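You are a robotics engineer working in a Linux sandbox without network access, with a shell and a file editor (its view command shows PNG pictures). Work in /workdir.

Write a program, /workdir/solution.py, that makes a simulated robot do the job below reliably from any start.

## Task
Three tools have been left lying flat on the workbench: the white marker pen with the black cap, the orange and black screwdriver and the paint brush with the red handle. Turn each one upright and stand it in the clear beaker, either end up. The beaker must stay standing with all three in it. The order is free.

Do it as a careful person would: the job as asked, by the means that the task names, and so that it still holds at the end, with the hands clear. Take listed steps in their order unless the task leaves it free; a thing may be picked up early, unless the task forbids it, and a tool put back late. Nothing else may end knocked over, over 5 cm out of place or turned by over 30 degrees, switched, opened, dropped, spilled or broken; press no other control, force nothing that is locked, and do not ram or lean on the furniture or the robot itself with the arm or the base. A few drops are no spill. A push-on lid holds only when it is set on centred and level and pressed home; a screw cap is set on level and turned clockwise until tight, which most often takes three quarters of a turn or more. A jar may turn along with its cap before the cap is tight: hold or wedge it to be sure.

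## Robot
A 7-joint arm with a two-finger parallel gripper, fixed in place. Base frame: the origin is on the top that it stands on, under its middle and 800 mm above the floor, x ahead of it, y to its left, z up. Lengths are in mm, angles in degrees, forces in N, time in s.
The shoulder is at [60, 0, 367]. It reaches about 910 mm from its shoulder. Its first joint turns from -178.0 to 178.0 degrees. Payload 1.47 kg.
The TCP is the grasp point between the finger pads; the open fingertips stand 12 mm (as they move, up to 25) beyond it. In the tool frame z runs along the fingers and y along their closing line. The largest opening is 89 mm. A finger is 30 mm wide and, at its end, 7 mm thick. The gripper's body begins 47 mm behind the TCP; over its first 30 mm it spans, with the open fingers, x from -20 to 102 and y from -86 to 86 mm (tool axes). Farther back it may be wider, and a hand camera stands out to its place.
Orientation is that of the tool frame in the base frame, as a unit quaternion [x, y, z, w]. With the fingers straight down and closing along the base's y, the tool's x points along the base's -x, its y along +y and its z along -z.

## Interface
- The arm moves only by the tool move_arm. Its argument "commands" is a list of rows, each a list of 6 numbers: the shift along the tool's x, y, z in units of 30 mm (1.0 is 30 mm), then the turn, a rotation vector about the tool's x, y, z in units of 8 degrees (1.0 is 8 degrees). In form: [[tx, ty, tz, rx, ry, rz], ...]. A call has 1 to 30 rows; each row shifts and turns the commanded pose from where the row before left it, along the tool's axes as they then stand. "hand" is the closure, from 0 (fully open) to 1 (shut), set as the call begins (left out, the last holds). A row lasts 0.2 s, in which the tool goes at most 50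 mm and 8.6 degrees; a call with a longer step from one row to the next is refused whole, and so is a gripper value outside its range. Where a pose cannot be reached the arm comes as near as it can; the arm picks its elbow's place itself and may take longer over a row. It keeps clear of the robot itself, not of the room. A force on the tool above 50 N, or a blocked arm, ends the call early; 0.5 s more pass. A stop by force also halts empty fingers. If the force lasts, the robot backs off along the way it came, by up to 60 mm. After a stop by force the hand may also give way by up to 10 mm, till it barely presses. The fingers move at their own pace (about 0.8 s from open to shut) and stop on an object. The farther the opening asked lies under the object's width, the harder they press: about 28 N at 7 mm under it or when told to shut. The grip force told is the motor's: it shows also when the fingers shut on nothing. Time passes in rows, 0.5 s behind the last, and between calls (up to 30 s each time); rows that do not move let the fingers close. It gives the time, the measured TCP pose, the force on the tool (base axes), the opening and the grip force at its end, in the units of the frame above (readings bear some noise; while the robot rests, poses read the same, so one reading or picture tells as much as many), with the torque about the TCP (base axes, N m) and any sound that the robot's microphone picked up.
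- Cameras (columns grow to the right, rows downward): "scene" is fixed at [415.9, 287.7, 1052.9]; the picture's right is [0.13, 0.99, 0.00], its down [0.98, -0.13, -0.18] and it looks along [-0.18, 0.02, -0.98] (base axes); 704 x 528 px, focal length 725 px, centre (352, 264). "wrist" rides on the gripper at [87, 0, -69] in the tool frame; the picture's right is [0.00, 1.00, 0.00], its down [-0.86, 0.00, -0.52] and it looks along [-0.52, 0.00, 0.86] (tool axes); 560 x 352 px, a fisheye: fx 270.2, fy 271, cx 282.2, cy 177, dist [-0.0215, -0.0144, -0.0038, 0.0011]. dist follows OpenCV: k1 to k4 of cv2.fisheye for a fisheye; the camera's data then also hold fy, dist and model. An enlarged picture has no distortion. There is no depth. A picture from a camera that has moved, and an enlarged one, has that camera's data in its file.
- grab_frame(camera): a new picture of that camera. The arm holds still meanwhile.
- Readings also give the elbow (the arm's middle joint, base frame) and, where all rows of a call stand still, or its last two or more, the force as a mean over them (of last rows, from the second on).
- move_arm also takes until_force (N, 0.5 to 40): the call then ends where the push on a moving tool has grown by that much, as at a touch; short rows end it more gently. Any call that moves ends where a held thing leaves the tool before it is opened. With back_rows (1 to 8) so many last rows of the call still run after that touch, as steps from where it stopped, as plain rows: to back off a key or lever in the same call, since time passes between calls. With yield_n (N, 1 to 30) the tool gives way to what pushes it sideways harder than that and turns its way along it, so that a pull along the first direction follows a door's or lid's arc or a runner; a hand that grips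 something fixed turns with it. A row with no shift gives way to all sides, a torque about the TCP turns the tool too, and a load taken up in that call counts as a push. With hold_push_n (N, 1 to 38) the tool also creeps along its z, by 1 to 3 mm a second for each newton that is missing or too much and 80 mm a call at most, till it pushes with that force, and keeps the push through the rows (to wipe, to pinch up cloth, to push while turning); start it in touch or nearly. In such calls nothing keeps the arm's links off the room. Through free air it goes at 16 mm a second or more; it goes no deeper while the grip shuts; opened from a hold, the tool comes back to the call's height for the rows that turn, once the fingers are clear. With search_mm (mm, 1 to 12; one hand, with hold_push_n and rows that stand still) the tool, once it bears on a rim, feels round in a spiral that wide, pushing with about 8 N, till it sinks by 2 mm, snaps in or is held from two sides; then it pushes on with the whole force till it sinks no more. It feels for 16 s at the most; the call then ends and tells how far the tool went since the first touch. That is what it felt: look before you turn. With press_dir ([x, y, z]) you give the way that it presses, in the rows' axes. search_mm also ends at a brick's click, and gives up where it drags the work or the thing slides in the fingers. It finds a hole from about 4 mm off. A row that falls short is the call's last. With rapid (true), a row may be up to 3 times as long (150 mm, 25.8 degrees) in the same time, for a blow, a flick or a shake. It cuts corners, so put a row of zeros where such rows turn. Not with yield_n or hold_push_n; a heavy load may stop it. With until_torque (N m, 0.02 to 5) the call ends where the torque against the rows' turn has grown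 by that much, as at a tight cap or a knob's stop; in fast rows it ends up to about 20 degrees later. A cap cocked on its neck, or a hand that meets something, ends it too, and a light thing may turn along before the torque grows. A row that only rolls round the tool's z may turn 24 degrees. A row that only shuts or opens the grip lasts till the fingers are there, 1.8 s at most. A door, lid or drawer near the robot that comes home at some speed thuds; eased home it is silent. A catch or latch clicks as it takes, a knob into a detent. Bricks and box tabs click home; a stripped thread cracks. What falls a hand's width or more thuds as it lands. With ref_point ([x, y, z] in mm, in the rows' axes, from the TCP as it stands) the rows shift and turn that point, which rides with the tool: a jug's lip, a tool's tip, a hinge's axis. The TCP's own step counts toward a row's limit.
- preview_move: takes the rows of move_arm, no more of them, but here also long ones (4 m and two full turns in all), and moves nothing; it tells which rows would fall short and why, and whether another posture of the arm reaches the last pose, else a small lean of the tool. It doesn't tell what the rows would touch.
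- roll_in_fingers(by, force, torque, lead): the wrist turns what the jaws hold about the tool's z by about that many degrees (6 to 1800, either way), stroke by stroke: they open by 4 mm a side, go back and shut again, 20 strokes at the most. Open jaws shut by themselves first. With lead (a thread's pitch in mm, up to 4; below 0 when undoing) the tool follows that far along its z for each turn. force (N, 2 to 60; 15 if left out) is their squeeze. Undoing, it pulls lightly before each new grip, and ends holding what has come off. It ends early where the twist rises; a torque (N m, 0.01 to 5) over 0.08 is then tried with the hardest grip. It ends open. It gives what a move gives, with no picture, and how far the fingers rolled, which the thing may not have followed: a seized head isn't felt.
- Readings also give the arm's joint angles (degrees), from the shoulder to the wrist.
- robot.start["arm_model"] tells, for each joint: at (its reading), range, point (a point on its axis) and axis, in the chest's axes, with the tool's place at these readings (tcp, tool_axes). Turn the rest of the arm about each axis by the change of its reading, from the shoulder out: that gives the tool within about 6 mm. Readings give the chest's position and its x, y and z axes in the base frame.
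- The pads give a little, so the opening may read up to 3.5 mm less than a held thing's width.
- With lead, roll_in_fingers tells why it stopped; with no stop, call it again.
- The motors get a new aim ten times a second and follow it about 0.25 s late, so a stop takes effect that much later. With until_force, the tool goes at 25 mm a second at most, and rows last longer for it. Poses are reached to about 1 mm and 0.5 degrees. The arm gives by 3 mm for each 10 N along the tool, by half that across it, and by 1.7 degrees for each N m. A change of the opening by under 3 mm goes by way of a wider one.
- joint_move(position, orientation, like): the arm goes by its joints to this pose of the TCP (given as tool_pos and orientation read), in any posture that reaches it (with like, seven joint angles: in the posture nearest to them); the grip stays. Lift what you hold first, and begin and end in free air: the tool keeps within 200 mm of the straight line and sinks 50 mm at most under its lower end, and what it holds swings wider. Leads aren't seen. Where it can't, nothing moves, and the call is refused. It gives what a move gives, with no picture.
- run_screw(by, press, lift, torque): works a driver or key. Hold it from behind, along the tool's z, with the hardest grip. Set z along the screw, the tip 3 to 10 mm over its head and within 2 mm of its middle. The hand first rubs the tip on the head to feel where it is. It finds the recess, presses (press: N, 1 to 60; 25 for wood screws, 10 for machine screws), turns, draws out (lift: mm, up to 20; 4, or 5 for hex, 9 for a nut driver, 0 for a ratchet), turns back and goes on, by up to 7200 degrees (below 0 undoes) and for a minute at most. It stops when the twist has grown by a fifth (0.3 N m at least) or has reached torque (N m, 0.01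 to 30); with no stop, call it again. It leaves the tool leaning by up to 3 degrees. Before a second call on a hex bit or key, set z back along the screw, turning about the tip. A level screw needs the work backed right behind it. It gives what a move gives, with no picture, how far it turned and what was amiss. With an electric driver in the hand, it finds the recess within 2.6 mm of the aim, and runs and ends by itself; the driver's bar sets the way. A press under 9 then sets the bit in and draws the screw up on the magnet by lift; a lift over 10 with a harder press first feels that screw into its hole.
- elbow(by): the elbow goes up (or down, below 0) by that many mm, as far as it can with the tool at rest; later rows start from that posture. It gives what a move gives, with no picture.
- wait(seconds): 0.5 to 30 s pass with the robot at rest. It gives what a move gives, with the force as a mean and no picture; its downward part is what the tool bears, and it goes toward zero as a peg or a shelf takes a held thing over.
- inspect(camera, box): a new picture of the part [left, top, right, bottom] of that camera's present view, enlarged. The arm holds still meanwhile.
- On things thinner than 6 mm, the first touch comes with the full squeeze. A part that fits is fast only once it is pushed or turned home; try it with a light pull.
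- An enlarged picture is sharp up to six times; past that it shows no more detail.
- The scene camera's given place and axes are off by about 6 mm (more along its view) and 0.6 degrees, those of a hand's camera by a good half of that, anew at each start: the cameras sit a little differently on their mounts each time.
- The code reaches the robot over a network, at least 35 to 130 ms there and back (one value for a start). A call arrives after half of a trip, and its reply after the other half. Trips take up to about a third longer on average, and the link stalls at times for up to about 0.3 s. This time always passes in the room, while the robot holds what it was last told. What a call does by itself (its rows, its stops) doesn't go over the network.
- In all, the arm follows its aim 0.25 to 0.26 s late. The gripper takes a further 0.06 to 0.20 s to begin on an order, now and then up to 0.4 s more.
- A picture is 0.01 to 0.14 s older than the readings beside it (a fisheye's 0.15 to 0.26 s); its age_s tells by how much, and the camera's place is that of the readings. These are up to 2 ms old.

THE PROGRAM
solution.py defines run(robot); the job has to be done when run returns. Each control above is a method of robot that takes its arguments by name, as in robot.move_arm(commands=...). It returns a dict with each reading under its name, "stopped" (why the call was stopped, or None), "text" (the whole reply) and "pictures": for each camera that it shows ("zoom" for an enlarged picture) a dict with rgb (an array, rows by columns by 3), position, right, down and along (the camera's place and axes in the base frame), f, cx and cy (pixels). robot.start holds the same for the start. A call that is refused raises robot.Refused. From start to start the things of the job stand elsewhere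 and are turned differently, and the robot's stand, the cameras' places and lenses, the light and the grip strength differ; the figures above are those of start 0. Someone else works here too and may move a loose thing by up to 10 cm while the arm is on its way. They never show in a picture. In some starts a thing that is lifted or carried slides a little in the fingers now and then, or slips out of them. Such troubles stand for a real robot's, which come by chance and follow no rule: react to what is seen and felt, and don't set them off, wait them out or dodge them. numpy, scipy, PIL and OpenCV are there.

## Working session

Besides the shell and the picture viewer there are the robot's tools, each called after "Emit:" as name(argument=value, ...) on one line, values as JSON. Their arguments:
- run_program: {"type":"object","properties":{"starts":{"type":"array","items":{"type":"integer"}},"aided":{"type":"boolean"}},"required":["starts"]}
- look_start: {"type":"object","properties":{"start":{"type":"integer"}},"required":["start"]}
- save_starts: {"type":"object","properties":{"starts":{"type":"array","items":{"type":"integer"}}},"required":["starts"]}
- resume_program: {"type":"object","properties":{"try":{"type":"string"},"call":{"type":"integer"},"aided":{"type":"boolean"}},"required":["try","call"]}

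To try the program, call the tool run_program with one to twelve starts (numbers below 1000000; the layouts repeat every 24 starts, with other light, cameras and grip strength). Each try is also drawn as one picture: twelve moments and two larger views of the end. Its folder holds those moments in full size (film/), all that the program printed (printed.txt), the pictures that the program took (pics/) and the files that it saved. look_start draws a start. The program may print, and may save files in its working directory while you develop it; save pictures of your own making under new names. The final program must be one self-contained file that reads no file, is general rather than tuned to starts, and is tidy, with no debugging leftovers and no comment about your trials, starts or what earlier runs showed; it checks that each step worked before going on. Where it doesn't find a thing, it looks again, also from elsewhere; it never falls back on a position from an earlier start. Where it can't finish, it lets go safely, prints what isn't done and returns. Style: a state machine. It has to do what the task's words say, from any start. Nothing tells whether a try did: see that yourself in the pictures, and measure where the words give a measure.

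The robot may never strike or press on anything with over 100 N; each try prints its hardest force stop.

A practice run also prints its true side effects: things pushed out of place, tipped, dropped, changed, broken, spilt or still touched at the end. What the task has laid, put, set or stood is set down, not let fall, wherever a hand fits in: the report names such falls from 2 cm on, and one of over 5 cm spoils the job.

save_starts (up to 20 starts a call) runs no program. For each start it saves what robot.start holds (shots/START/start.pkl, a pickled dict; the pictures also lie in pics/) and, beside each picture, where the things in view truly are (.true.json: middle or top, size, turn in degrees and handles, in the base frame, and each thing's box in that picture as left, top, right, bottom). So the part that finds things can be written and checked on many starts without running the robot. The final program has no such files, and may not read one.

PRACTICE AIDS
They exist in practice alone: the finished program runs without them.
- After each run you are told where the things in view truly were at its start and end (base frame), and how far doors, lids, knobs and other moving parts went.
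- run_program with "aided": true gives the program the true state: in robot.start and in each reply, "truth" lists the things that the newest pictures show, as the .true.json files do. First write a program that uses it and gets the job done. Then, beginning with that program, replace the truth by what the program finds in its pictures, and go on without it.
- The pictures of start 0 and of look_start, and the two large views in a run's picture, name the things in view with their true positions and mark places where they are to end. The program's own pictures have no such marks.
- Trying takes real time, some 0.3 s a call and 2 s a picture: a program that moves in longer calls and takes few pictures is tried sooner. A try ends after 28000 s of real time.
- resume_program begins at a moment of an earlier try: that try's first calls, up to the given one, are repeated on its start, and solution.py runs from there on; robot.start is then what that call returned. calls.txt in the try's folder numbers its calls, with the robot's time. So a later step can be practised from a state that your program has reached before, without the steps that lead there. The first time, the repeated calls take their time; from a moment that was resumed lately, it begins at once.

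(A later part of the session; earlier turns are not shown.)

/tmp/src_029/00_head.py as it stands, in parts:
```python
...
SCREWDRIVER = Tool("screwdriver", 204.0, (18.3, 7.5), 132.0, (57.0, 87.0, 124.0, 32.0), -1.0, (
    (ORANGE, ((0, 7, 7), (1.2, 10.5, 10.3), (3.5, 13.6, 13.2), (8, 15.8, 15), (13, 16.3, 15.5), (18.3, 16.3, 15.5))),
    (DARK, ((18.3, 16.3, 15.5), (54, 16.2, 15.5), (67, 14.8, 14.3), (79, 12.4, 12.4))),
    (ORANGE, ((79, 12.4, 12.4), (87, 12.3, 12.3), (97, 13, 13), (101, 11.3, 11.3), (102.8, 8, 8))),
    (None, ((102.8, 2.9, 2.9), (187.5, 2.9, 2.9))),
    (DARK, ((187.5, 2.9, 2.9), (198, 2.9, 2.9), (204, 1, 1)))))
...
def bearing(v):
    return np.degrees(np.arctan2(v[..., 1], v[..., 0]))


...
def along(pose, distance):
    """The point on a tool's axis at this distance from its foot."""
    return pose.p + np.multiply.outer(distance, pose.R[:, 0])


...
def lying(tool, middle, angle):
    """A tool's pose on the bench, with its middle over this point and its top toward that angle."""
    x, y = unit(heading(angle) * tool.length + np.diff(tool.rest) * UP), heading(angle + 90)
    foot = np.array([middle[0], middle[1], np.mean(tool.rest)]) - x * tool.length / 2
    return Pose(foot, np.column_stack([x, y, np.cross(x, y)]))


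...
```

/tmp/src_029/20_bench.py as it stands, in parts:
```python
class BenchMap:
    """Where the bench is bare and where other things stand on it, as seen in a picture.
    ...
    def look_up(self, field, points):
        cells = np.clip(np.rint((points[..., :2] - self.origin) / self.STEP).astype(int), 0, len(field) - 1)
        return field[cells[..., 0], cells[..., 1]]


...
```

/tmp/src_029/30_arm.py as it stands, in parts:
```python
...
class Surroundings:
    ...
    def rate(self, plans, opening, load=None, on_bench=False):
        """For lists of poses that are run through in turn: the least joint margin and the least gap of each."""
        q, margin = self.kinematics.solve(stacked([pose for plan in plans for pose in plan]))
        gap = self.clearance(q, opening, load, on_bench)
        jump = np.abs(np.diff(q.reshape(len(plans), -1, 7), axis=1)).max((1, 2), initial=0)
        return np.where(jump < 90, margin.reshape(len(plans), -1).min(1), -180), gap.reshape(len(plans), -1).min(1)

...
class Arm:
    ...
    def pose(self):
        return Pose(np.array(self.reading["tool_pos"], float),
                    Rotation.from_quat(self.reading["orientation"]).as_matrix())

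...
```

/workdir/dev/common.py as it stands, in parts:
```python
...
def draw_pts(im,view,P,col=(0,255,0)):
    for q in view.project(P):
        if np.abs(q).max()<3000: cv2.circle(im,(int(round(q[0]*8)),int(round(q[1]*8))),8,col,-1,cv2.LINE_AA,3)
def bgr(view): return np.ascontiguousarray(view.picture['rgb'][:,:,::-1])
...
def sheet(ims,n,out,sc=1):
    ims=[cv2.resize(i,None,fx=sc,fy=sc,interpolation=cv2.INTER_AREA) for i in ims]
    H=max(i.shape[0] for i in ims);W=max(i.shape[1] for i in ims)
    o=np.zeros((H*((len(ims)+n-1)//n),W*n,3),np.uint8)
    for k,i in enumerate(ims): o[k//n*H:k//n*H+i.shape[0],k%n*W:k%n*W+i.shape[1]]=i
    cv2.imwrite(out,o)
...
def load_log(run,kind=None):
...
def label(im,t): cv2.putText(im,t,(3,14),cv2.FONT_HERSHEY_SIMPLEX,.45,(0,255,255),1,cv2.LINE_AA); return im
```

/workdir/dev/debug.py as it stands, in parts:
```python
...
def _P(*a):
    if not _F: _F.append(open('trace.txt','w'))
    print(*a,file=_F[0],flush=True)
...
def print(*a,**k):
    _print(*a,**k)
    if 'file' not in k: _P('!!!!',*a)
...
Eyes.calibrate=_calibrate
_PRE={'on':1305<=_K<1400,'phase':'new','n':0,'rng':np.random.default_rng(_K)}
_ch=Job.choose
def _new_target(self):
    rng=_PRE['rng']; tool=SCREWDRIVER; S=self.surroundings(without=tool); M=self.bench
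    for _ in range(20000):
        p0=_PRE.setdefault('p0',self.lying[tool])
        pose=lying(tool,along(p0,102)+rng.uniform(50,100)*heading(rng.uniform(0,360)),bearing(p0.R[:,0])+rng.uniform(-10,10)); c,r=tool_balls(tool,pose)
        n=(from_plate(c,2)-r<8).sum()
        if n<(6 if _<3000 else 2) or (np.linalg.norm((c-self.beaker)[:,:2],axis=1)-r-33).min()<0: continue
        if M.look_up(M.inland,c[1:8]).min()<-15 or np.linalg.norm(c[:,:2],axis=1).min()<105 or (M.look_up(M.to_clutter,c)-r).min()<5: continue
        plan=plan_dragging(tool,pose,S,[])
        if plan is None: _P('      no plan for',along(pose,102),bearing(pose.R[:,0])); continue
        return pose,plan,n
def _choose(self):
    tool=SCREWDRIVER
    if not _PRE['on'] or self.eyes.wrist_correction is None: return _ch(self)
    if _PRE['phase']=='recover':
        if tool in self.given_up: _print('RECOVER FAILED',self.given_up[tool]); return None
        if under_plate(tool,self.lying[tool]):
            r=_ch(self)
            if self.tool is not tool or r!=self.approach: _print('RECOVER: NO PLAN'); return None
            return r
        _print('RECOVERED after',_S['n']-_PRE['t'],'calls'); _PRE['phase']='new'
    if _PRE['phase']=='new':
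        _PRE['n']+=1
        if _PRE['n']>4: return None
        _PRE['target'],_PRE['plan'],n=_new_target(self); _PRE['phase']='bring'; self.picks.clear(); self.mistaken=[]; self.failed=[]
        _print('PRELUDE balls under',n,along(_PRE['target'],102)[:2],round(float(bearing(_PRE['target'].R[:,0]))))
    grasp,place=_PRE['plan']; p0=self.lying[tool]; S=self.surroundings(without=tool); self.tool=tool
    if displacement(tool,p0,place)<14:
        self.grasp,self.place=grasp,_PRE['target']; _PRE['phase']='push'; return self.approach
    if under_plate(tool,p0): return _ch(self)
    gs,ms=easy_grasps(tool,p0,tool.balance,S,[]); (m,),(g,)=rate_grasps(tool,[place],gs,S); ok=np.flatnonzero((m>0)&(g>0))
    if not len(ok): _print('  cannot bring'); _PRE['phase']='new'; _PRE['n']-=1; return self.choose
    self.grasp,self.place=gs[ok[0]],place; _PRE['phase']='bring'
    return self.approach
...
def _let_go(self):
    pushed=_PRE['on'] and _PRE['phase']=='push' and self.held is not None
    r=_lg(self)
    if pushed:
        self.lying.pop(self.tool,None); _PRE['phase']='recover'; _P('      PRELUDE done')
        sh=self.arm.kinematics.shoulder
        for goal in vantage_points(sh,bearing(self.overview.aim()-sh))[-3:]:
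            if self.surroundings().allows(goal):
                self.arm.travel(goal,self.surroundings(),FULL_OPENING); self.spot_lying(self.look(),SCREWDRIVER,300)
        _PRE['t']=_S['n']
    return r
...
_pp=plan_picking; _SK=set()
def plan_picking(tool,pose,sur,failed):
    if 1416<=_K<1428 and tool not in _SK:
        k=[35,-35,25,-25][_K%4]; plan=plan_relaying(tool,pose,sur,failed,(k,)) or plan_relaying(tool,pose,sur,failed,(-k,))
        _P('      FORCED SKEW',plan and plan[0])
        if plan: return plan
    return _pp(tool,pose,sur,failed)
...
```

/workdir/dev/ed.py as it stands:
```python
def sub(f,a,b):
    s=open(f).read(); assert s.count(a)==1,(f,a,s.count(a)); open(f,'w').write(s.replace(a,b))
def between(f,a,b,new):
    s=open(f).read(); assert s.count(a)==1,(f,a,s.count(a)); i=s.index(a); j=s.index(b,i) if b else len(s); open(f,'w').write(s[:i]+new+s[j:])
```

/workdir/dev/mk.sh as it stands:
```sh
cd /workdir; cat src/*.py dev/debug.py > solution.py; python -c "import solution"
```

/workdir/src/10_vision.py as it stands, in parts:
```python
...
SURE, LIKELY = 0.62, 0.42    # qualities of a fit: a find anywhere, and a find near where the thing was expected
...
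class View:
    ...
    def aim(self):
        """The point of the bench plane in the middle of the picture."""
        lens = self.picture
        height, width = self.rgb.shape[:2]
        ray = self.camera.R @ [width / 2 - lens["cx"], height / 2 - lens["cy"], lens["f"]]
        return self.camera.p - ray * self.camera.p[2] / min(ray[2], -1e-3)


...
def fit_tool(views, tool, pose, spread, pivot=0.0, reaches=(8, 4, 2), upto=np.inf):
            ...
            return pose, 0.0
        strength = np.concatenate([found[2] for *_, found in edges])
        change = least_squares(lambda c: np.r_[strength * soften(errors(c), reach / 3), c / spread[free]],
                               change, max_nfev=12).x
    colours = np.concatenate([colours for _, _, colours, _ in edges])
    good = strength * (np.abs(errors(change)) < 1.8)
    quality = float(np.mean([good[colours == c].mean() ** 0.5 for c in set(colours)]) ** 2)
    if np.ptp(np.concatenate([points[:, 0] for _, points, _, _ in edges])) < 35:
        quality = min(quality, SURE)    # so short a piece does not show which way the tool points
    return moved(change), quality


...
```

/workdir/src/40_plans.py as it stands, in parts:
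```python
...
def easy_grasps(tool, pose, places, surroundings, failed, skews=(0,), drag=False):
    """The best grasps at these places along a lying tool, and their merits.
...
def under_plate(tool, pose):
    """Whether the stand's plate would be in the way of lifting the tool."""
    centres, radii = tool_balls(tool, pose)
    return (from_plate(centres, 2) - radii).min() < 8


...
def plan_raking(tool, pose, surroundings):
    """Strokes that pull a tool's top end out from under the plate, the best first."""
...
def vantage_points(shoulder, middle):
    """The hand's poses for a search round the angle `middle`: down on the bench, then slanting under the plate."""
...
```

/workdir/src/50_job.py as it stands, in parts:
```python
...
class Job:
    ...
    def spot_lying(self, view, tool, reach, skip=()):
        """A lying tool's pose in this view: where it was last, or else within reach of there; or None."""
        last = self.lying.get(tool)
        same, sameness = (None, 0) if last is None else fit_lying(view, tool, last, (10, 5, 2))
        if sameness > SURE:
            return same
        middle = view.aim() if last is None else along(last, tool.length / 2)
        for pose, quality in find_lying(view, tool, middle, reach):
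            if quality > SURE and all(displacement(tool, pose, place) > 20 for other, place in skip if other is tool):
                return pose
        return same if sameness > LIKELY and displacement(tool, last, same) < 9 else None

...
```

View /workdir/dev/t.png

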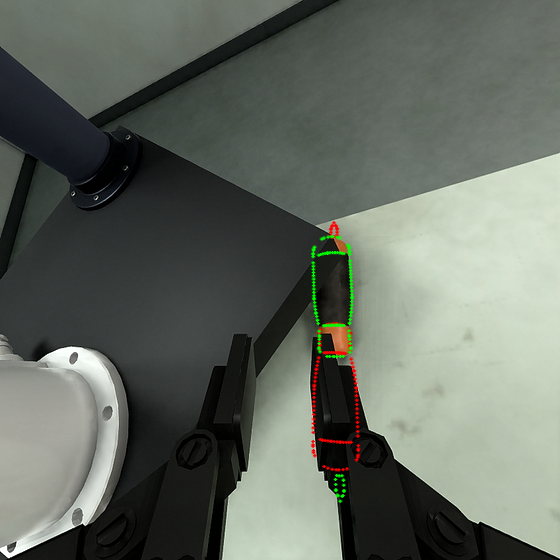

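```bash
cd /workdir; python - <<'EOF'
exec(open('dev/ed.py').read())
sub('src/50_job.py','        if sameness > SURE:\n','        if sameness >= SURE:\n')
sub('src/10_vision.py',"        quality = min(quality, SURE)    # so short a piece does not show which way the tool points","        quality = min(quality, SURE)    # so short a piece can confirm a pose, but is not enough for a new find")
sub('dev/debug.py',"_PRE={'on':1305<=_K<1400,","_PRE={'on':1300<=_K<1400 and _K!=1304,")
sub('dev/debug.py',"if plan is None: _P('      no plan for',along(pose,102),bearing(pose.R[:,0])); continue","if plan is None: continue")
EOF
sh dev/mk.sh; awk 'length>120{print FILENAME": "FNR}' src/*.py
```

```text
(no output)
```

Emit:
run_program(starts=[1352], aided=true)

```text
start 1352: the program ran to its end; ended at 151 s after 103 calls; force stops 0; side effects: none; picture: runs/034_start1352/film.png
truly, at the start (base frame, mm): marker pen middle [540.0, -59.0, 8.0], turned -180.0 degrees; lab beaker middle [405.0, -40.0, 48.0], turned 36.0 degrees; cross screwdriver middle [230.0, 40.0, 15.0], turned -86.0 degrees; grease brush middle [633.0, -35.0, 8.0], turned 83.0 degrees; housing lid middle [450.0, -200.0, 56.0], turned -177.0 degrees; housing lid middle [455.0, -310.0, 56.0], turned 175.0 degrees; module housing middle [455.0, -200.0, 26.0], turned -177.0 degrees; clip jaw middle [321.0, -239.0, 13.0], turned to -0.0 degrees (shut 0.0, open 20.0); mounting clip middle [330.0, -250.0, 10.0], turned 130.0 degrees; marker cap middle [541.0, -112.0, 8.0], turned -180.0 degrees; mounting clip middle [275.0, -185.0, 10.0], turned -160.0 degrees; module housing middle [460.0, -310.0, 26.0], turned 175.0 degrees; clip jaw middle [262.0, -190.0, 13.0], turned to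 -0.0 degrees (shut 0.0, open 20.0); mounting clip middle [260.0, -285.0, 10.0], turned -105.0 degrees; clip jaw middle [256.0, -298.0, 13.0], turned to -0.0 degrees (shut 0.0, open 20.0); test card middle [615.0, -195.0, 0.0], turned -176.0 degrees
truly, at the end (base frame, mm): marker pen middle [540.0, -59.0, 8.0], turned -180.0 degrees; lab beaker middle [405.0, -40.0, 48.0], turned 36.0 degrees; cross screwdriver middle [164.0, -32.0, 15.0], turned -89.0 degrees; grease brush middle [633.0, -35.0, 8.0], turned 83.0 degrees; housing lid middle [450.0, -200.0, 56.0], turned -177.0 degrees; housing lid middle [455.0, -310.0, 56.0], turned 175.0 degrees; clip jaw middle [321.0, -239.0, 13.0], turned to -0.0 degrees (shut 0.0, open 20.0); mounting clip middle [330.0, -250.0, 10.0], turned 130.0 degrees; module housing middle [455.0, -200.0, 26.0], turned -177.0 degrees; clip jaw middle [262.0, -190.0, 13.0], turned to -0.0 degrees (shut 0.0, open 20.0); mounting clip middle [275.0, -185.0, 10.0], turned -160.0 degrees; clip jaw middle [256.0, -298.0, 13.0], turned to -0.0 degrees (shut 0.0, open 20.0); mounting clip middle [260.0, -285.0, 10.0], turned -105.0 degrees; module housing middle [460.0, -310.0, 26.0], turned 175.0 degrees; spacer middle [200.0, -235.0, 8.0], turned -140.0 degrees; spacer middle [337.0, -420.0, 13.0], turned -100.0 degrees
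truly, parts that move: clip jaw turns from 0 (shut) to 20 (open) degrees: -0 at the start, -0 to -0 on the way, -0 at the end; clip jaw turns from 0 (shut) to 20 (open) degrees: -0 at the start, -0 to -0 on the way, -0 at the end; clip jaw turns from 0 (shut) to 20 (open) degrees: -0 at the start, -0 to -0 on the way, -0 at the end; parts scale tare button slides from 0 (shut) to 2 (open) mm: -0 at the start, -0 to -0 on the way, -0 at the end
PRELUDE balls under 6 [161.2 -31.5] -87
RECOVERED after 2 calls
PRELUDE balls under 6 [160.5 -27.9] -87
The step 'choose' has failed: max() iterable argument is empty
The step 'choose' has failed: max() iterable argument is empty
The step 'choose' has failed: max() iterable argument is empty
The step 'choose' has failed: max() iterable argument is empty
The step 'choose' has failed: max() iterable argument is empty
The step 'choose' has failed: max() iterable argument is empty
The step 'choose' has failed: max() iterable argument is empty
The step 'choose' has failed: max() iterable argument is empty
The step 'choose' has failed: max() iterable argument is empty
The step 'choose' has failed: max() iterable argument is empty
Not done: the screwdriver is not in the beaker; too much went wrong.
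Not done: the marker pen is not in the beaker; too much went wrong.
Not done: the paint brush is not in the beaker; too much went wrong.
{'survey': 13, 'choose': 1, 'calibrate': 1, 'approach': 2, 'grip': 2, 'lay_down': 1, 'let_go': 2, 'drag': 1, 'after_block': 9, 'give_up': 1, 'finish': 1, 'report': 1} 103 calls
```

```bash
cd /workdir; python - <<'EOF'
exec(open('dev/ed.py').read())
sub('dev/debug.py',"    gs,ms=easy_grasps(tool,p0,tool.balance,S,[]); (m,),(g,)","    gs,ms=easy_grasps(tool,p0,tool.balance,S,[])\n    if not gs: return _ch(self)\n    (m,),(g,)")
sub('dev/debug.py',"if self.tool is not tool or r!=self.approach:","if self.tool is not tool or r not in (self.approach,self.rake):")
sub('dev/debug.py',"self.lying.pop(self.tool,None); _PRE['phase']='recover'; _P('      PRELUDE done')","self.lying.pop(self.tool,None); _PRE['phase']='recover'; _P('      PRELUDE done'); _PRE['force']=_K>=1360; self.misses['rake']=0")
sub('dev/debug.py',"        for goal in vantage_points(sh,bearing(self.overview.aim()-sh))[-3:]:","        for goal in vantage_points(sh,bearing(self.overview.aim()-sh))[-3:]*(_K<1360):")
sub('dev/debug.py',"def plan_picking(tool,pose,sur,failed):\n","def plan_picking(tool,pose,sur,failed):\n    if _PRE.get('force') and tool is SCREWDRIVER and under_plate(tool,pose):\n        _PRE['force']=False; st=plan_raking(tool,pose,sur); _P('      FORCED RAKE',len(st),st and (sur.rate(st[:1],0,on_bench=True),st[0][3].p,st[0][5].p))\n        if st: return None\n")
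EOF
sh dev/mk.sh
```

```text
(no output)
```

Emit:
run_program(starts=[1368,1372,1376,1378], aided=true)

```text
start 1368: the program ran to its end; ended at 573 s after 307 calls; force stops 0; side effects: none; picture: runs/035_start1368/film.png
truly, at the start (base frame, mm): marker pen middle [459.0, 376.0, 8.0], turned -135.0 degrees; lab beaker middle [295.0, 404.0, 48.0], turned 62.0 degrees; cross screwdriver middle [187.0, 233.0, 15.0], turned -83.0 degrees; grease brush middle [459.0, 531.0, 8.0], turned -42.0 degrees; housing lid middle [495.0, 212.0, 56.0], turned -132.0 degrees; marker cap middle [497.0, 339.0, 8.0], turned -135.0 degrees; mounting clip middle [361.0, 99.0, 10.0], turned -115.0 degrees; clip jaw middle [355.0, 87.0, 13.0], turned to -0.0 degrees (shut 0.0, open 20.0)
truly, at the end (base frame, mm): marker pen middle [459.0, 376.0, 8.0], turned -135.0 degrees; lab beaker middle [295.0, 404.0, 48.0], turned 62.0 degrees; cross screwdriver middle [254.0, 223.0, 15.0], turned -35.0 degrees; grease brush middle [459.0, 531.0, 8.0], turned -42.0 degrees
truly, parts that move: clip jaw turns from 0 (shut) to 20 (open) degrees: -0 at the start, -0 to -0 on the way, -0 at the end; clip jaw turns from 0 (shut) to 20 (open) degrees: -0 at the start, -0 to -0 on the way, -0 at the end; clip jaw turns from 0 (shut) to 20 (open) degrees: -0 at the start, -0 to -0 on the way, -0 at the end; parts scale tare button slides from 0 (shut) to 2 (open) mm: -0 at the start, -0 to -0 on the way, -0 at the end; clip jaw turns from 0 (shut) to 20 (open) degrees: -0 at the start, -0 to -0 on the way, -0 at the end
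PRELUDE balls under 7 [148.6 145.5] -75
RECOVERED after 42 calls
PRELUDE balls under 11 [122.3 162. ] -82
RECOVERED after 42 calls
PRELUDE balls under 7 [129.  233.8] -89
RECOVERED after 28 calls
PRELUDE balls under 7 [138.6 198.1] -79
RECOVERED after 30 calls
{'survey': 22, 'choose': 11, 'calibrate': 1, 'approach': 14, 'grip': 12, 'lay_down': 4, 'let_go': 12, 'drag': 8, 'rake': 4, 'search': 2} 307 calls

start 1372: the program ran to its end; ended at 811 s after 437 calls; force stops 0; side effects: none; picture: runs/035_start1372/film.png
truly, at the start (base frame, mm): marker pen middle [340.0, -424.0, 8.0], turned 135.0 degrees; lab beaker middle [199.0, -324.0, 48.0], turned 74.0 degrees; cross screwdriver middle [152.0, -169.0, 15.0], turned 30.0 degrees; grease brush middle [508.0, -441.0, 8.0], turned -143.0 degrees; housing lid middle [103.0, -540.0, 56.0], turned 130.0 degrees; spacer middle [-58.0, -535.0, 13.0], turned -145.0 degrees; spacer middle [-93.0, -505.0, 13.0], turned -105.0 degrees; spacer tray middle [-78.0, -488.0, 7.0], turned 139.0 degrees; clip jaw middle [-30.0, -392.0, 13.0], turned to -0.0 degrees (shut 0.0, open 20.0); spacer middle [-128.0, -475.0, 13.0], turned -65.0 degrees; housing lid middle [176.0, -459.0, 56.0], turned 138.0 degrees; clip jaw middle [58.0, -396.0, 13.0], turned to -0.0 degrees (shut 0.0, open 20.0); mounting clip middle [-18.0, -385.0, 10.0], turned -150.0 degrees; mounting clip middle [57.0, -410.0, 10.0], turned 85.0 degrees; nut middle [-4.0, -631.0, 18.0], turned 160.0 degrees; module housing middle [106.0, -544.0, 26.0], turned 130.0 degrees
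truly, at the end (base frame, mm): marker pen middle [340.0, -424.0, 8.0], turned 135.0 degrees; lab beaker middle [199.0, -324.0, 48.0], turned 74.0 degrees; cross screwdriver middle [152.0, -195.0, 15.0], turned 6.0 degrees; grease brush middle [508.0, -441.0, 8.0], turned -143.0 degrees; reject bin middle [-177.0, -361.0, 33.0], turned 132.0 degrees; clip jaw middle [-30.0, -392.0, 13.0], turned to -0.0 degrees (shut 0.0, open 20.0); spacer middle [-25.0, -308.0, 8.0], turned 175.0 degrees; mounting clip middle [-18.0, -385.0, 10.0], turned -150.0 degrees; spacer middle [-60.0, -223.0, 8.0], turned 135.0 degrees; clip jaw middle [51.0, -319.0, 13.0], turned to -0.0 degrees (shut 0.0, open 20.0); spacer middle [-128.0, -475.0, 13.0], turned -65.0 degrees; clip jaw middle [58.0, -396.0, 13.0], turned to -0.0 degrees (shut 0.0, open 20.0); mounting clip middle [64.0, -325.0, 10.0], turned 155.0 degrees; spacer tray middle [-78.0, -488.0, 7.0], turned 139.0 degrees; spacer middle [-93.0, -505.0, 13.0], turned -105.0 degrees; mounting clip middle [57.0, -410.0, 10.0], turned 85.0 degrees
truly, parts that move: clip jaw turns from 0 (shut) to 20 (open) degrees: -0 at the start, -0 to -0 on the way, -0 at the end; clip jaw turns from 0 (shut) to 20 (open) degrees: -0 at the start, -0 to -0 on the way, -0 at the end; clip jaw turns from 0 (shut) to 20 (open) degrees: -0 at the start, -0 to -0 on the way, -0 at the end; parts scale tare button slides from 0 (shut) to 2 (open) mm: -0 at the start, -0 to -0 on the way, -0 at the end; clip jaw turns from 0 (shut) to 20 (open) degrees: -0 at the start, -0 to -0 on the way, -0 at the end
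PRELUDE balls under 8 [122.7 -83.3] 26
RECOVERED after 82 calls
PRELUDE balls under 10 [  76.9 -122.9] 21
The screwdriver has slipped out of the fingers.
RECOVERED after 33 calls
PRELUDE balls under 10 [ 88.9 -96.1] 31
RECOVERED after 102 calls
PRELUDE balls under 6 [150.  -72.9] 38
The screwdriver has slipped out of the fingers.
RECOVERED after 33 calls
{'survey': 25, 'choose': 11, 'calibrate': 1, 'approach': 15, 'grip': 13, 'lay_down': 4, 'let_go': 11, 'drag': 8, 'search': 4, 'rake': 4, 'after_drop': 2, 'after_block': 2} 437 calls

start 1376: the program ran to its end; ended at 553 s after 304 calls; force stops 0; side effects: screwdriver on the floor; picture: runs/035_start1376/film.png
truly, at the start (base frame, mm): marker pen middle [540.0, -59.0, 8.0], turned 180.0 degrees; lab beaker middle [405.0, -40.0, 48.0], turned 36.0 degrees; cross screwdriver middle [230.0, 40.0, 15.0], turned -86.0 degrees; grease brush middle [633.0, -35.0, 8.0], turned 83.0 degrees; housing lid middle [449.0, -200.0, 56.0], turned -177.0 degrees; module housing middle [455.0, -200.0, 26.0], turned -177.0 degrees; housing lid middle [454.0, -310.0, 56.0], turned 175.0 degrees; mounting clip middle [275.0, -185.0, 10.0], turned -160.0 degrees; clip jaw middle [262.0, -190.0, 13.0], turned to -0.0 degrees (shut 0.0, open 20.0); clip jaw middle [321.0, -240.0, 13.0], turned to -0.0 degrees (shut 0.0, open 20.0); marker cap middle [541.0, -112.0, 8.0], turned -180.0 degrees; mounting clip middle [330.0, -250.0, 10.0], turned 130.0 degrees
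truly, at the end (base frame, mm): marker pen middle [540.0, -59.0, 8.0], turned 180.0 degrees; lab beaker middle [405.0, -40.0, 48.0], turned 36.0 degrees; cross screwdriver middle [686.0, 664.0, -788.0], turned -177.0 degrees; grease brush middle [633.0, -35.0, 8.0], turned 83.0 degrees; housing lid middle [454.0, -310.0, 56.0], turned 175.0 degrees; housing lid middle [449.0, -200.0, 56.0], turned -177.0 degrees; clip jaw middle [321.0, -240.0, 13.0], turned to -0.0 degrees (shut 0.0, open 20.0); clip jaw middle [256.0, -298.0, 13.0], turned to -0.0 degrees (shut 0.0, open 20.0); mounting clip middle [330.0, -250.0, 10.0], turned 130.0 degrees; mounting clip middle [260.0, -285.0, 10.0], turned -105.0 degrees; clip jaw middle [262.0, -190.0, 13.0], turned to -0.0 degrees (shut 0.0, open 20.0); mounting clip middle [275.0, -185.0, 10.0], turned -160.0 degrees; spacer middle [200.0, -235.0, 8.0], turned -140.0 degrees; module housing middle [460.0, -310.0, 26.0], turned 175.0 degrees; spacer tray middle [290.0, -400.0, 7.0], turned -176.0 degrees; module housing middle [455.0, -200.0, 26.0], turned -177.0 degrees
truly, parts that move: clip jaw turns from 0 (shut) to 20 (open) degrees: -0 at the start, -0 to -0 on the way, -0 at the end; clip jaw turns from 0 (shut) to 20 (open) degrees: -0 at the start, -0 to -0 on the way, -0 at the end; clip jaw turns from 0 (shut) to 20 (open) degrees: -0 at the start, -0 to -0 on the way, -0 at the end; parts scale tare button slides from 0 (shut) to 2 (open) mm: -0 at the start, -0 to -0 on the way, -0 at the end; clip jaw turns from 0 (shut) to 20 (open) degrees: -0 at the start, -0 to -0 on the way, -0 at the end
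alance=(57.0, 87.0, 124.0, 32.0), least_room=-1.0, parts=((1, ((0, 7, 7), (1.2, 10.5, 10.3), (3.5, 13.6, 13.2), (8, 15.8, 15), (13, 16.3, 15.5), (18.3, 16.3, 15.5))), (2, ((18.3, 16.3, 15.5), (54, 16.2, 15.5), (67, 14.8, 14.3), (79, 12.4, 12.4))), (1, ((79, 12.4, 12.4), (87, 12.3, 12.3), (97, 13, 13), (101, 11.3, 11.3), (102.8, 8, 8))), (None, ((102.8, 2.9, 2.9), (187.5, 2.9, 2.9))), (2, ((187.5, 2.9, 2.9), (198, 2.9, 2.9), (204, 1, 1)))))
The step 'choose' has failed: Tool(name='screwdriver', length=204.0, rest=(18.3, 7.5), grip=132.0, balance=(57.0, 87.0, 124.0, 32.0), least_room=-1.0, parts=((1, ((0, 7, 7), (1.2, 10.5, 10.3), (3.5, 13.6, 13.2), (8, 15.8, 15), (13, 16.3, 15.5), (18.3, 16.3, 15.5))), (2, ((18.3, 16.3, 15.5), (54, 16.2, 15.5), (67, 14.8, 14.3), (79, 12.4, 12.4))), (1, ((79, 12.4, 12.4), (87, 12.3, 12.3), (97, 13, 13), (101, 11.3, 11.3), (102.8, 8, 8))), (None, ((102.8, 2.9, 2.9), (187.5, 2.9, 2.9))), (2, ((187.5, 2.9, 2.9), (198, 2.9, 2.9), (204, 1, 1)))))
The step 'choose' has failed: Tool(name='screwdriver', length=204.0, rest=(18.3, 7.5), grip=132.0, balance=(57.0, 87.0, 124.0, 32.0), least_room=-1.0, parts=((1, ((0, 7, 7), (1.2, 10.5, 10.3), (3.5, 13.6, 13.2), (8, 15.8, 15), (13, 16.3, 15.5), (18.3, 16.3, 15.5))), (2, ((18.3, 16.3, 15.5), (54, 16.2, 15.5), (67, 14.8, 14.3), (79, 12.4, 12.4))), (1, ((79, 12.4, 12.4), (87, 12.3, 12.3), (97, 13, 13), (101, 11.3, 11.3), (102.8, 8, 8))), (None, ((102.8, 2.9, 2.9), (187.5, 2.9, 2.9))), (2, ((187.5, 2.9, 2.9), (198, 2.9, 2.9), (204, 1, 1)))))
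The step 'choose' has failed: Tool(name='screwdriver', length=204.0, rest=(18.3, 7.5), grip=132.0, balance=(57.0, 87.0, 124.0, 32.0), least_room=-1.0, parts=((1, ((0, 7, 7), (1.2, 10.5, 10.3), (3.5, 13.6, 13.2), (8, 15.8, 15), (13, 16.3, 15.5), (18.3, 16.3, 15.5))), (2, ((18.3, 16.3, 15.5), (54, 16.2, 15.5), (67, 14.8, 14.3), (79, 12.4, 12.4))), (1, ((79, 12.4, 12.4), (87, 12.3, 12.3), (97, 13, 13), (101, 11.3, 11.3), (102.8, 8, 8))), (None, ((102.8, 2.9, 2.9), (187.5, 2.9, 2.9))), (2, ((187.5, 2.9, 2.9), (198, 2.9, 2.9), (204, 1, 1)))))
Not done: the screwdriver is not in the beaker; it was not found.
Not done: the marker pen is not in the beaker; too much went wrong.
Not done: the paint brush is not in the beaker; too much went wrong.
{'survey': 25, 'choose': 5, 'calibrate': 1, 'approach': 11, 'grip': 11, 'after_drop': 5, 'after_block': 14, 'lay_down': 4, 'let_go': 6, 'drag': 3, 'rake': 2, 'search': 1, 'give_up': 1, 'finish': 1, 'report': 1} 304 calls

start 1378: the program ran to its end; ended at 290 s after 149 calls; force stops 0; side effects: none; picture: runs/035_start1378/film.png
truly, at the start (base frame, mm): marker pen middle [459.0, 376.0, 8.0], turned -135.0 degrees; lab beaker middle [333.0, 435.0, 48.0], turned -55.0 degrees; cross screwdriver middle [208.0, 199.0, 15.0], turned -58.0 degrees; grease brush middle [518.0, 525.0, 8.0], turned 158.0 degrees
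truly, at the end (base frame, mm): marker pen middle [459.0, 376.0, 8.0], turned -135.0 degrees; lab beaker middle [333.0, 435.0, 48.0], turned -55.0 degrees; cross screwdriver middle [127.0, 163.0, 15.0], turned -32.0 degrees; grease brush middle [518.0, 525.0, 8.0], turned 158.0 degrees; housing lid middle [495.0, 212.0, 56.0], turned -132.0 degrees; module housing middle [498.0, 216.0, 26.0], turned -132.0 degrees; clip jaw middle [432.0, 93.0, 13.0], turned to -0.0 degrees (shut 0.0, open 20.0); housing lid middle [576.0, 138.0, 56.0], turned -140.0 degrees; mounting clip middle [361.0, 99.0, 10.0], turned -115.0 degrees; clip jaw middle [355.0, 87.0, 13.0], turned to -0.0 degrees (shut 0.0, open 20.0); mounting clip middle [445.0, 92.0, 10.0], turned 175.0 degrees; marker cap middle [497.0, 339.0, 8.0], turned -135.0 degrees; mounting clip middle [421.0, 18.0, 10.0], turned -60.0 degrees; module housing middle [580.0, 142.0, 26.0], turned -140.0 degrees; spacer middle [343.0, 11.0, 8.0], turned -95.0 degrees; test card middle [608.0, 332.0, 0.0], turned -131.0 degrees
truly, parts that move: clip jaw turns from 0 (shut) to 20 (open) degrees: -0 at the start, -0 to -0 on the way, -0 at the end; parts scale tare button slides from 0 (shut) to 2 (open) mm: -0 at the start, -0 to -0 on the way, -0 at the end; clip jaw turns from 0 (shut) to 20 (open) degrees: -0 at the start, -0 to -0 on the way, -0 at the end; clip jaw turns from 0 (shut) to 20 (open) degrees: -0 at the start, -0 to -0 on the way, -0 at the end; clip jaw turns from 0 (shut) to 20 (open) degrees: -0 at the start, -0 to -0 on the way, -0 at the end
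PRELUDE balls under 8 [116.7 192.6] -57
RECOVERED after 29 calls
PRELUDE balls under 10 [119.5 160.6] -67
RECOVER: NO PLAN
{'survey': 10, 'choose': 5, 'calibrate': 1, 'approach': 5, 'grip': 5, 'lay_down': 2, 'let_go': 5, 'drag': 3, 'rake': 2, 'search': 1} 149 calls
```

```bash
cd /workdir; grep -vE "lying (marker|paint)|beaker \[|Tool\(name" runs/035_start1376/trace.txt | cut -c1-170 | awk '/PRELUDE done/{n++} n>=1' | head -90 | tail -72; grep -v "Tool(name" runs/035_start1376/printed.txt | head -20
```

```text
  225 #117 == approach screwdriver ((57.0, 38, -14, False, 0, False), 'RELAY')
      lying screwdriver (array([249.4,  52.1]), -10) q 0.87/1 last 0.87 err [-1.3 -0.4 -1.8] tilt -3.0 (true 0)
      lying screwdriver None q 0.56/8 last 0.47 
  242 #124 == grip screwdriver 
  246 #127 == let_go screwdriver 
  250 #130 == survey screwdriver 
      lying screwdriver (array([324.8,  57. ]), -3) q 0.87/9 last 0.54 err [-0.5  1.4 -2.2] tilt -3.0 (true 0)
  254 #132 == approach screwdriver ((57.0, 25, -14, True, 0, False), 'RELAY')
      lying screwdriver (array([325.2,  58. ]), -4) q 1.00/1 last 1.00 err [-0.2  1.  -2.2] tilt -3.0 (true 0)
      lying screwdriver (array([325.3,  57.7]), -4) q 0.88/1 last 0.88 err [-0.1  1.  -2.2] tilt -3.0 (true 0)
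  268 #139 == grip screwdriver 
  275 #145 == lay_down screwdriver 
      route: top 148 inland 129 turn 78.0
      [stop] #147 move_arm stopped in row 3: the held thing left the tool; the commanded pose is now the measured one F [0.1, 0.0, 0.1] z 80.5 w 0.2
!!!! The screwdriver has slipped out of the fingers.
  280 #147 == after_drop screwdriver 
  282 #148 == after_block screwdriver 
  285 #150 == survey screwdriver 
      lying screwdriver (array([160.2,  92.1]), -85) q 0.81/10 last 0.56 err [ 1.6 -2.3  1. ] tilt -3.0 (true 101)
  289 #152 == choose screwdriver 
  289 #152 == rake screwdriver 
      lying screwdriver (array([162.3,  94.2]), -85) q 0.69/1 last 0.69 err [ 3.  -0.3  1.1] tilt -3.0 (true 101)
  316 #160 == survey screwdriver 
      lying screwdriver (array([101.7,  26.2]), -8) q 0.81/11 last 0.56 err [-3.3 -1.4 -1.9] tilt -3.0 (true 0)
  321 #162 == choose screwdriver 
  321 #162 == approach screwdriver ((87.0, 38, -14, False, 0, True), 'DRAG')
      lying screwdriver (array([103.2,  29.3]), -8) q 0.95/1 last 0.95 err [-2.1 -0.  -2. ] tilt -3.0 (true 0)
      lying screwdriver (array([103.1,  28.6]), -8) q 0.81/1 last 0.81 err [-2.1  0.4 -2. ] tilt -3.0 (true 0)
  338 #170 == grip screwdriver 
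  341 #172 == drag screwdriver 
  347 #173 == let_go screwdriver 
  351 #176 == survey screwdriver 
      lying screwdriver (array([250. ,  65.9]), -7) q 0.86/1 last 0.86 err [-1.9 -0.3 -1.9] tilt -3.0 (true 0)
  355 #178 == approach screwdriver ((57.0, 38, -14, False, 0, False), 'RELAY')
      lying screwdriver (array([250.5,  67.1]), -8) q 0.85/1 last 0.85 err [-1.5 -0.6 -1.9] tilt -3.0 (true 0)
      lying screwdriver (array([249.8,  67. ]), -7) q 0.83/1 last 0.83 err [-2.2 -0.5 -1.9] tilt -3.0 (true 0)
  367 #185 == grip screwdriver 
      [stop] #190 move_arm stopped in row 4: the held thing left the tool; the commanded pose is now the measured one F [1.1, 0.0, -0.2] z 116.6 w 0.0
!!!! The screwdriver has slipped out of the fingers.
  373 #190 == after_drop screwdriver 
  375 #191 == after_block screwdriver 
  377 #193 == survey screwdriver 
      lying screwdriver (array([244.6,  36.6]), -3) q 0.84/10 last 0.59 err [-0.7  3.6  0.7] tilt -3.0 (true 101)
  381 #195 == approach screwdriver ((57.0, 38, -14, False, 0, False), 'RELAY')
      lying screwdriver (array([245. ,  36.5]), -3) q 0.86/1 last 0.86 err [-0.3  3.   0.7] tilt -3.0 (true 101)
      lying screwdriver (array([244.7,  37.8]), -3) q 0.86/1 last 0.86 err [-0.6  3.5  0.7] tilt -3.0 (true 101)
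  397 #202 == grip screwdriver 
  403 #208 == lay_down screwdriver 
      route: top 183 inland 131 turn 39.0
      [stop] #209 move_arm stopped in row 7: the held thing left the tool; the commanded pose is now the measured one F [-0.6, 0.4, -0.5] z 189.9 w 0.0
!!!! The screwdriver has slipped out of the fingers.
  405 #209 == after_drop screwdriver 
  406 #210 == after_block screwdriver 
  409 #212 == survey screwdriver 
      lying screwdriver (array([361. , 172.7]), -56) q 0.82/8 last 0.49 err [-0.9  1.6 -2. ] tilt -3.0 (true 22)
  414 #215 == approach screwdriver ((57.0, 25, 0, True, 0, False), 'RELAY')
      lying screwdriver (array([362.8, 172.7]), -57) q 0.97/1 last 0.97 err [-0.5  0.8 -2.1] tilt -3.0 (true 22)
      lying screwdriver (array([362.8, 172.5]), -57) q 0.89/1 last 0.89 err [-0.3  0.6 -2.1] tilt -3.0 (true 22)
  441 #222 == grip screwdriver 
  447 #228 == lay_down screwdriver 
      route: top 94 inland 103 turn 49.0
  456 #232 == let_go screwdriver 
      [sound] ['heard: thud, thud']
  460 #235 == survey screwdriver 
      lying screwdriver None q 0.19/7 last 0.10 
  466 #237 == survey screwdriver 
      lying screwdriver None q 0.21/6 last 0.11 
  476 #240 == search screwdriver 
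      lying screwdriver None q 0.25/10 last 0.23 
      lying screwdriver None q 0.24/8 last 0.16 
      lying screwdriver None q 0.19/6 last 0.15 
      lying screwdriver None q 0.25/7 last 0.16 
PRELUDE balls under 6 [162.5 -20. ] -80
The screwdriver has slipped out of the fingers.
The screwdriver has slipped out of the fingers.
RECOVERED after 30 calls
PRELUDE balls under 6 [161.4 -27.5] -85
The screwdriver has slipped out of the fingers.
The screwdriver has slipped out of the fingers.
The screwdriver has slipped out of the fingers.
  cannot bring
PRELUDE balls under 6 [159.4 111.5] -76
Not done: the screwdriver is not in the beaker; it was not found.
Not done: the marker pen is not in the beaker; too much went wrong.
Not done: the paint brush is not in the beaker; too much went wrong.
{'survey': 25, 'choose': 5, 'calibrate': 1, 'approach': 11, 'grip': 11, 'after_drop': 5, 'after_block': 14, 'lay_down': 4, 'let_go': 6, 'drag': 3, 'rake': 2, 'search': 1, 'give_up': 1, 'finish': 1, 'report': 1} 304 calls
```

```bash
cd /workdir; grep -vE "lying (marker|paint)|beaker \[|Tool\(name" runs/035_start1378/trace.txt | cut -c1-210 | tail -22; for s in 1368 1372; do echo == $s; grep -A6 "FORCED RAKE" runs/035_start$s/trace.txt | grep -E "FORCED|stop|short|lying screw" | cut -c1-170; done
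```

```text
      lying screwdriver (array([192.8, 319.2]), -67) q 0.89/1 last 0.89 err [-0.5 -1.3 -2.2] tilt -3.0 (true 0)
      lying screwdriver (array([192.1, 319.3]), -67) q 0.90/1 last 0.90 err [-0.8 -1.1 -2.2] tilt -3.0 (true 0)
  209 #112 == grip screwdriver 
  213 #116 == drag screwdriver 
  218 #117 == let_go screwdriver 
      PRELUDE done
  222 #120 == survey screwdriver 
      lying screwdriver (array([ 83.2, 252.3]), -66) q 0.96/8 last 0.11 err [ 3.2 -1.7 -2.1] tilt -2.8 (true 0)
  229 #123 == choose screwdriver 
      FORCED RAKE 569 ((array([11.3]), array([12.5])), array([145.7,  88.3,  29.9]), array([227.8, 110.3,  29.9]))
  229 #123 == rake screwdriver 
      lying screwdriver (array([ 79.3, 253.5]), -66) q 0.85/1 last 0.85 err [ 0.3 -0.1 -1.9] tilt -2.8 (true 0)
  255 #131 == survey screwdriver 
      lying screwdriver None q 0.16/7 last 0.12 
  261 #134 == survey screwdriver 
      lying screwdriver None q 0.19/6 last 0.06 
  270 #137 == search screwdriver 
      lying screwdriver None q 0.50/9 last 0.23 
      lying screwdriver None q 0.14/3 last 0.04 
      lying screwdriver None q 0.29/10 last 0.23 
      lying screwdriver (array([120. , 178.4]), -127) q 0.63/10 last 0.43 err [-69.  -67.9  -1.6] tilt -2.9 (true 0)
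  290 #149 == choose screwdriver 
== 1368
      FORCED RAKE 562 ((array([11.5]), array([14.3])), array([167.3,  49.8,  29.9]), array([240.9,  92.3,  29.9]))
      lying screwdriver (array([119.6, 242.3]), -74) q 0.93/1 last 0.93 err [-0.6  0.2 -2.1] tilt -3.0 (true 0)
      lying screwdriver (array([ 71.5, 203.2]), -34) q 0.80/6 last 0.16 err [ 3.8 -0.6 -2. ] tilt -3.0 (true 0)
      FORCED RAKE 351 ((array([10.9]), array([5.5])), array([132.3,  83.4,  28.5]), array([214.4, 105.4,  28.5]))
      lying screwdriver (array([108.1, 261.4]), -82) q 0.78/1 last 0.78 err [ 0.1 -0.4 -2.1] tilt -3.0 (true 0)
      lying screwdriver (array([ 54.1, 221.4]), -36) q 0.83/4 last 0.24 err [ 4.6 -1.4 -2. ] tilt -3.0 (true 0)
      FORCED RAKE 429 ((array([7.7]), array([10.6])), array([132.4, 199.6,  26.6]), array([214.5, 221.6,  26.6]))
      lying screwdriver (array([125.1, 334.6]), -87) q 0.85/1 last 0.85 err [ 0.4 -0.1 -2. ] tilt -3.0 (true 0)
      [stop] #222 move_arm stopped in row 10: the force on the tool changed by as much  F [0.0, 0.8, 0.2] z 29.8 w 0.0
      lying screwdriver (array([ 48.8, 259.6]), -13) q 0.80/7 last 0.46 err [ 3.1 -1.1 -2. ] tilt -3.0 (true 0)
      FORCED RAKE 571 ((array([12.1]), array([13.7])), array([149.9, 120.2,  29.9]), array([232. , 142.2,  29.9]))
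      lying screwdriver (array([117.9, 297. ]), -78) q 0.90/1 last 0.90 err [-0.7  0.7 -2. ] tilt -3.0 (true 0)
      lying screwdriver (array([ 65.3, 256.4]), -34) q 0.77/8 last 0.46 err [ 3.  -1.4 -2.4] tilt -3.0 (true 0)
== 1372
      FORCED RAKE 494 ((array([11.8]), array([14.9])), array([181.6, -44.3,  29.9]), array([ 241.7, -104.4,   29.9]))
      lying screwdriver (array([  32.9, -129.6]), 27) q 0.68/1 last 0.68 err [ 1.2 -1.1 -2.3] tilt -3.0 (true 0)
      lying screwdriver None q 0.16/7 last 0.14 
      FORCED RAKE 338 ((array([11.9]), array([11.9])), array([152.1, -84. ,  29.9]), array([ 225.7, -126.5,   29.9]))
      lying screwdriver (array([ -16.1, -161.7]), 22) q 0.79/1 last 0.79 err [ 0.2  0.3 -2.3] tilt -2.9 (true 22)
      lying screwdriver (array([ -22.1, -148. ]), 13) q 0.92/1 last 0.92 err [-0.7 -0.1 -2.1] tilt -2.8 (true 22)
      FORCED RAKE 448 ((array([11.4]), array([12.5])), array([159.6, -43.1,  28.5]), array([233.2, -85.6,  28.5]))
      lying screwdriver (array([   7.6, -153.6]), 34) q 0.76/1 last 0.76 err [ 0.1  0.8 -2.5] tilt -3.0 (true 22)
      lying screwdriver None q 0.50/7 last 0.25 
      FORCED RAKE 767 ((array([12.1]), array([42.5])), array([196.9, -19.7,  29.9]), array([270.5, -62.2,  29.9]))
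      lying screwdriver (array([  69.9, -132.2]), 38) q 0.84/1 last 0.84 err [ 0.5  1.2 -2.2] tilt -3.0 (true 22)
      lying screwdriver (array([  52.8, -106.9]), 20) q 0.70/7 last 0.62 err [-2.4 -0.7 -1.9] tilt -3.0 (true 22)
```

View /workdir/runs/035_start1376/film.png

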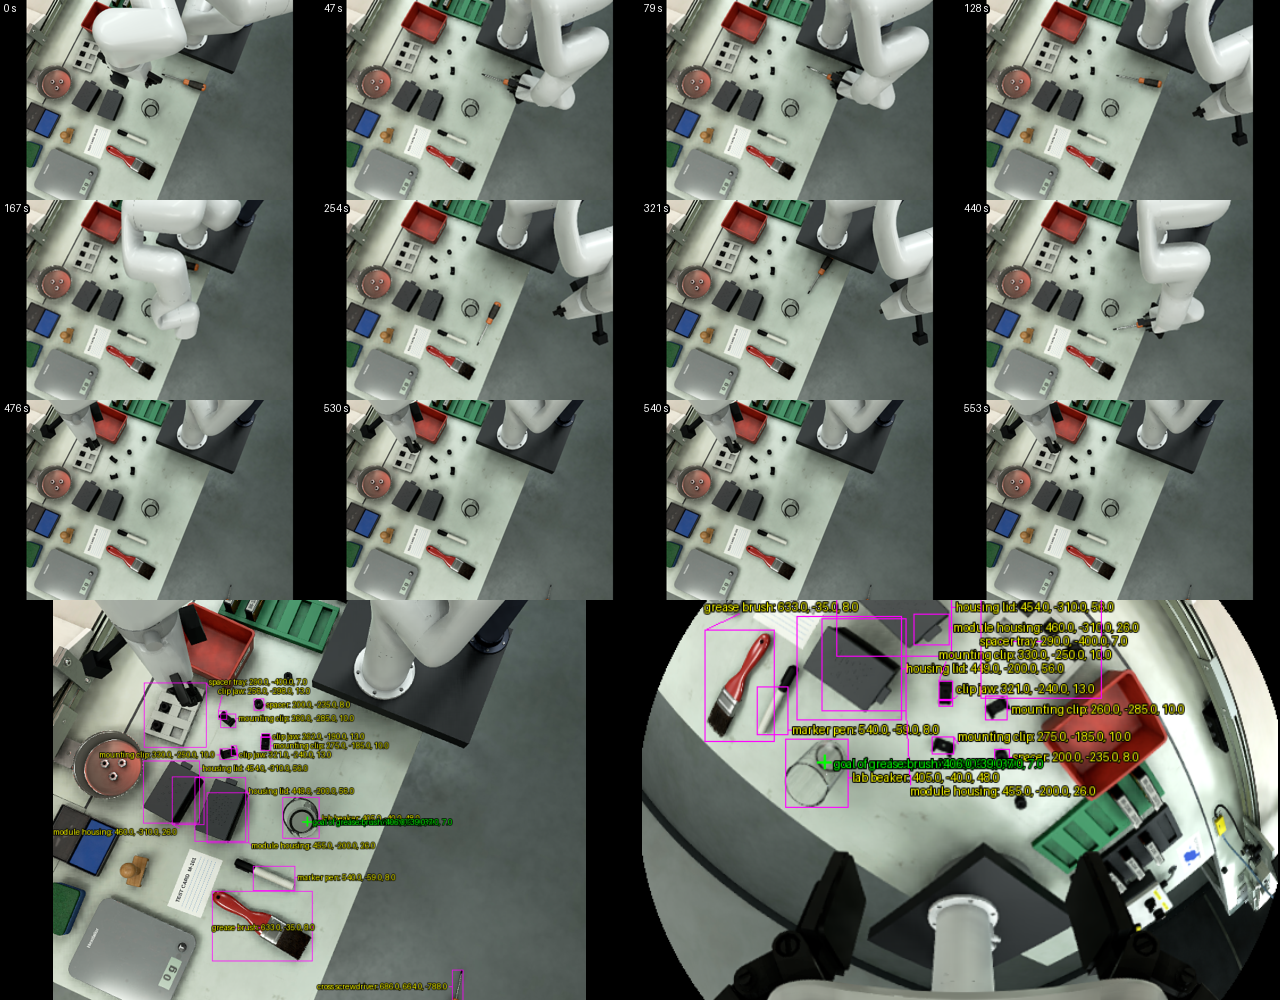

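```bash
cd /workdir; sed -n '220,236p' runs/035_start1376/calls.txt; ls runs/035_start1376/pics | grep png | sed -n '40,60p' | tr '\n' ' '; grep -vE "lying (marker|paint)|beaker \[|Tool\(name" runs/035_start1376/trace.txt | cut -c1-170 | awk '/PRELUDE done/{n++} n>=1' | head -19
```

```text
220 439.7 s move_arm
221 440.8 s wait
222 440.8 s inspect
223 441.6 s move_arm
224 442.4 s move_arm
225 443.3 s move_arm
226 444.5 s move_arm
227 445.5 s move_arm
228 447.0 s move_arm
229 450.1 s move_arm
230 451.3 s move_arm
231 454.3 s move_arm
232 455.8 s move_arm
233 457.0 s move_arm
234 458.4 s move_arm
235 460.4 s move_arm
236 465.5 s move_arm
230_zoom.png 234_zoom.png 248_scene.png 251_zoom.png 256_zoom.png 272_scene.png 275_scene.png 278_zoom.png 281_zoom.png 284_zoom.png 287_zoom.png 290_zoom.png 294_zoom.png 297_zoom.png 300_zoom.png 303_zoom.png 307_scene.png 311_scene.png 315_scene.png 319_scene.png 323_scene.png       PRELUDE done
  152 #87 == survey screwdriver 
      lying screwdriver (array([146.2,  77. ]), -81) q 0.84/10 last 0.57 err [ 1.6 -2.5  0.9] tilt -3.0 (true 101)
  157 #89 == choose screwdriver 
      FORCED RAKE 318 ((array([8.9]), array([11.5])), array([160.8, -53.5,  28.5]), array([234.4, -11. ,  28.5]))
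  157 #89 == rake screwdriver 
      lying screwdriver (array([148. ,  80.1]), -81) q 0.66/1 last 0.66 err [2.6 0.5 1. ] tilt -3.0 (true 101)
  185 #98 == survey screwdriver 
      lying screwdriver (array([104.6,  12.8]), -8) q 0.83/11 last 0.60 err [-2.6 -2.  -2.1] tilt -3.0 (true 0)
  190 #100 == choose screwdriver 
  190 #100 == approach screwdriver ((57.0, 50, -14, False, 0, True), 'DRAG')
      lying screwdriver (array([106.3,  16. ]), -9) q 0.79/1 last 0.79 err [-1.   0.  -2.2] tilt -3.0 (true 0)
      lying screwdriver (array([106.,  15.]), -9) q 0.70/1 last 0.70 err [-1.3 -0.4 -2.1] tilt -3.0 (true 0)
  206 #107 == grip screwdriver 
  210 #111 == drag screwdriver 
  216 #112 == let_go screwdriver 
  221 #115 == survey screwdriver 
      lying screwdriver (array([249. ,  50.8]), -9) q 0.85/1 last 0.85 err [-1.4 -0.2 -1.8] tilt -3.0 (true 0)
  225 #117 == approach screwdriver ((57.0, 38, -14, False, 0, False), 'RELAY')
```

```bash
cd /workdir; cat > /tmp/e.py <<'EOF'
exec(open('/workdir/dev/common.py').read())
L=load_log(sys.argv[1],'bench'); M=None; ims=[]
for i,e in enumerate(L):
    v=e['views'][0]; M=BenchMap(v,e['known'],M)
    print(i,v.file[-14:],[int(M.look_up(M.inland,np.array([x,100.,0]))) for x in (250,400,600)],end=' | ')
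    if i in map(int,sys.argv[2:]):
        im=bgr(v).copy(); draw_pts(im,v,M.grid[np.abs(M.inland)<4],(0,0,255)); draw_pts(im,v,M.grid[::4,::4][M.bare[::4,::4]],(0,255,0)); ims.append(label(im,str(i)))
sheet(ims,2,'dev/t.png',0.9)
EOF
python /tmp/e.py runs/035_start1376 1 5 9 13
```

```text
0 /002_scene.png [15, 18, 21] | 1 /019_scene.png [27, 30, 33] | 2 /043_scene.png [135, 280, 133] | 3 /063_scene.png [135, 280, 133] | 4 /088_scene.png [135, 280, 133] | 5 /109_scene.png [27, 30, 33] | 6 /123_scene.png [154, 302, 133] | 7 /142_scene.png [154, 302, 133] | 8 /159_scene.png [154, 302, 133] | 9 /181_scene.png [27, 30, 33] | 10 /192_scene.png [154, 302, 133] | 11 /209_scene.png [157, 305, 133] | 12 /227_scene.png [157, 305, 133] | 13 /248_scene.png [157, 305, 133] | 14 /272_scene.png [157, 305, 133] | 15 /275_scene.png [27, 30, 33] | 16 /275_scene.png [27, 30, 33] | 17 /307_scene.png [27, 30, 33] | 18 /311_scene.png [27, 30, 33] | 19 /315_scene.png [27, 30, 33] | 20 /319_scene.png [27, 30, 33] | 21 /323_scene.png [27, 30, 33] | 22 /327_scene.png [27, 30, 33] | 23 /331_scene.png [27, 30, 33] | 24 /335_scene.png [27, 30, 33] | 25 /339_scene.png [27, 30, 33] | 
```

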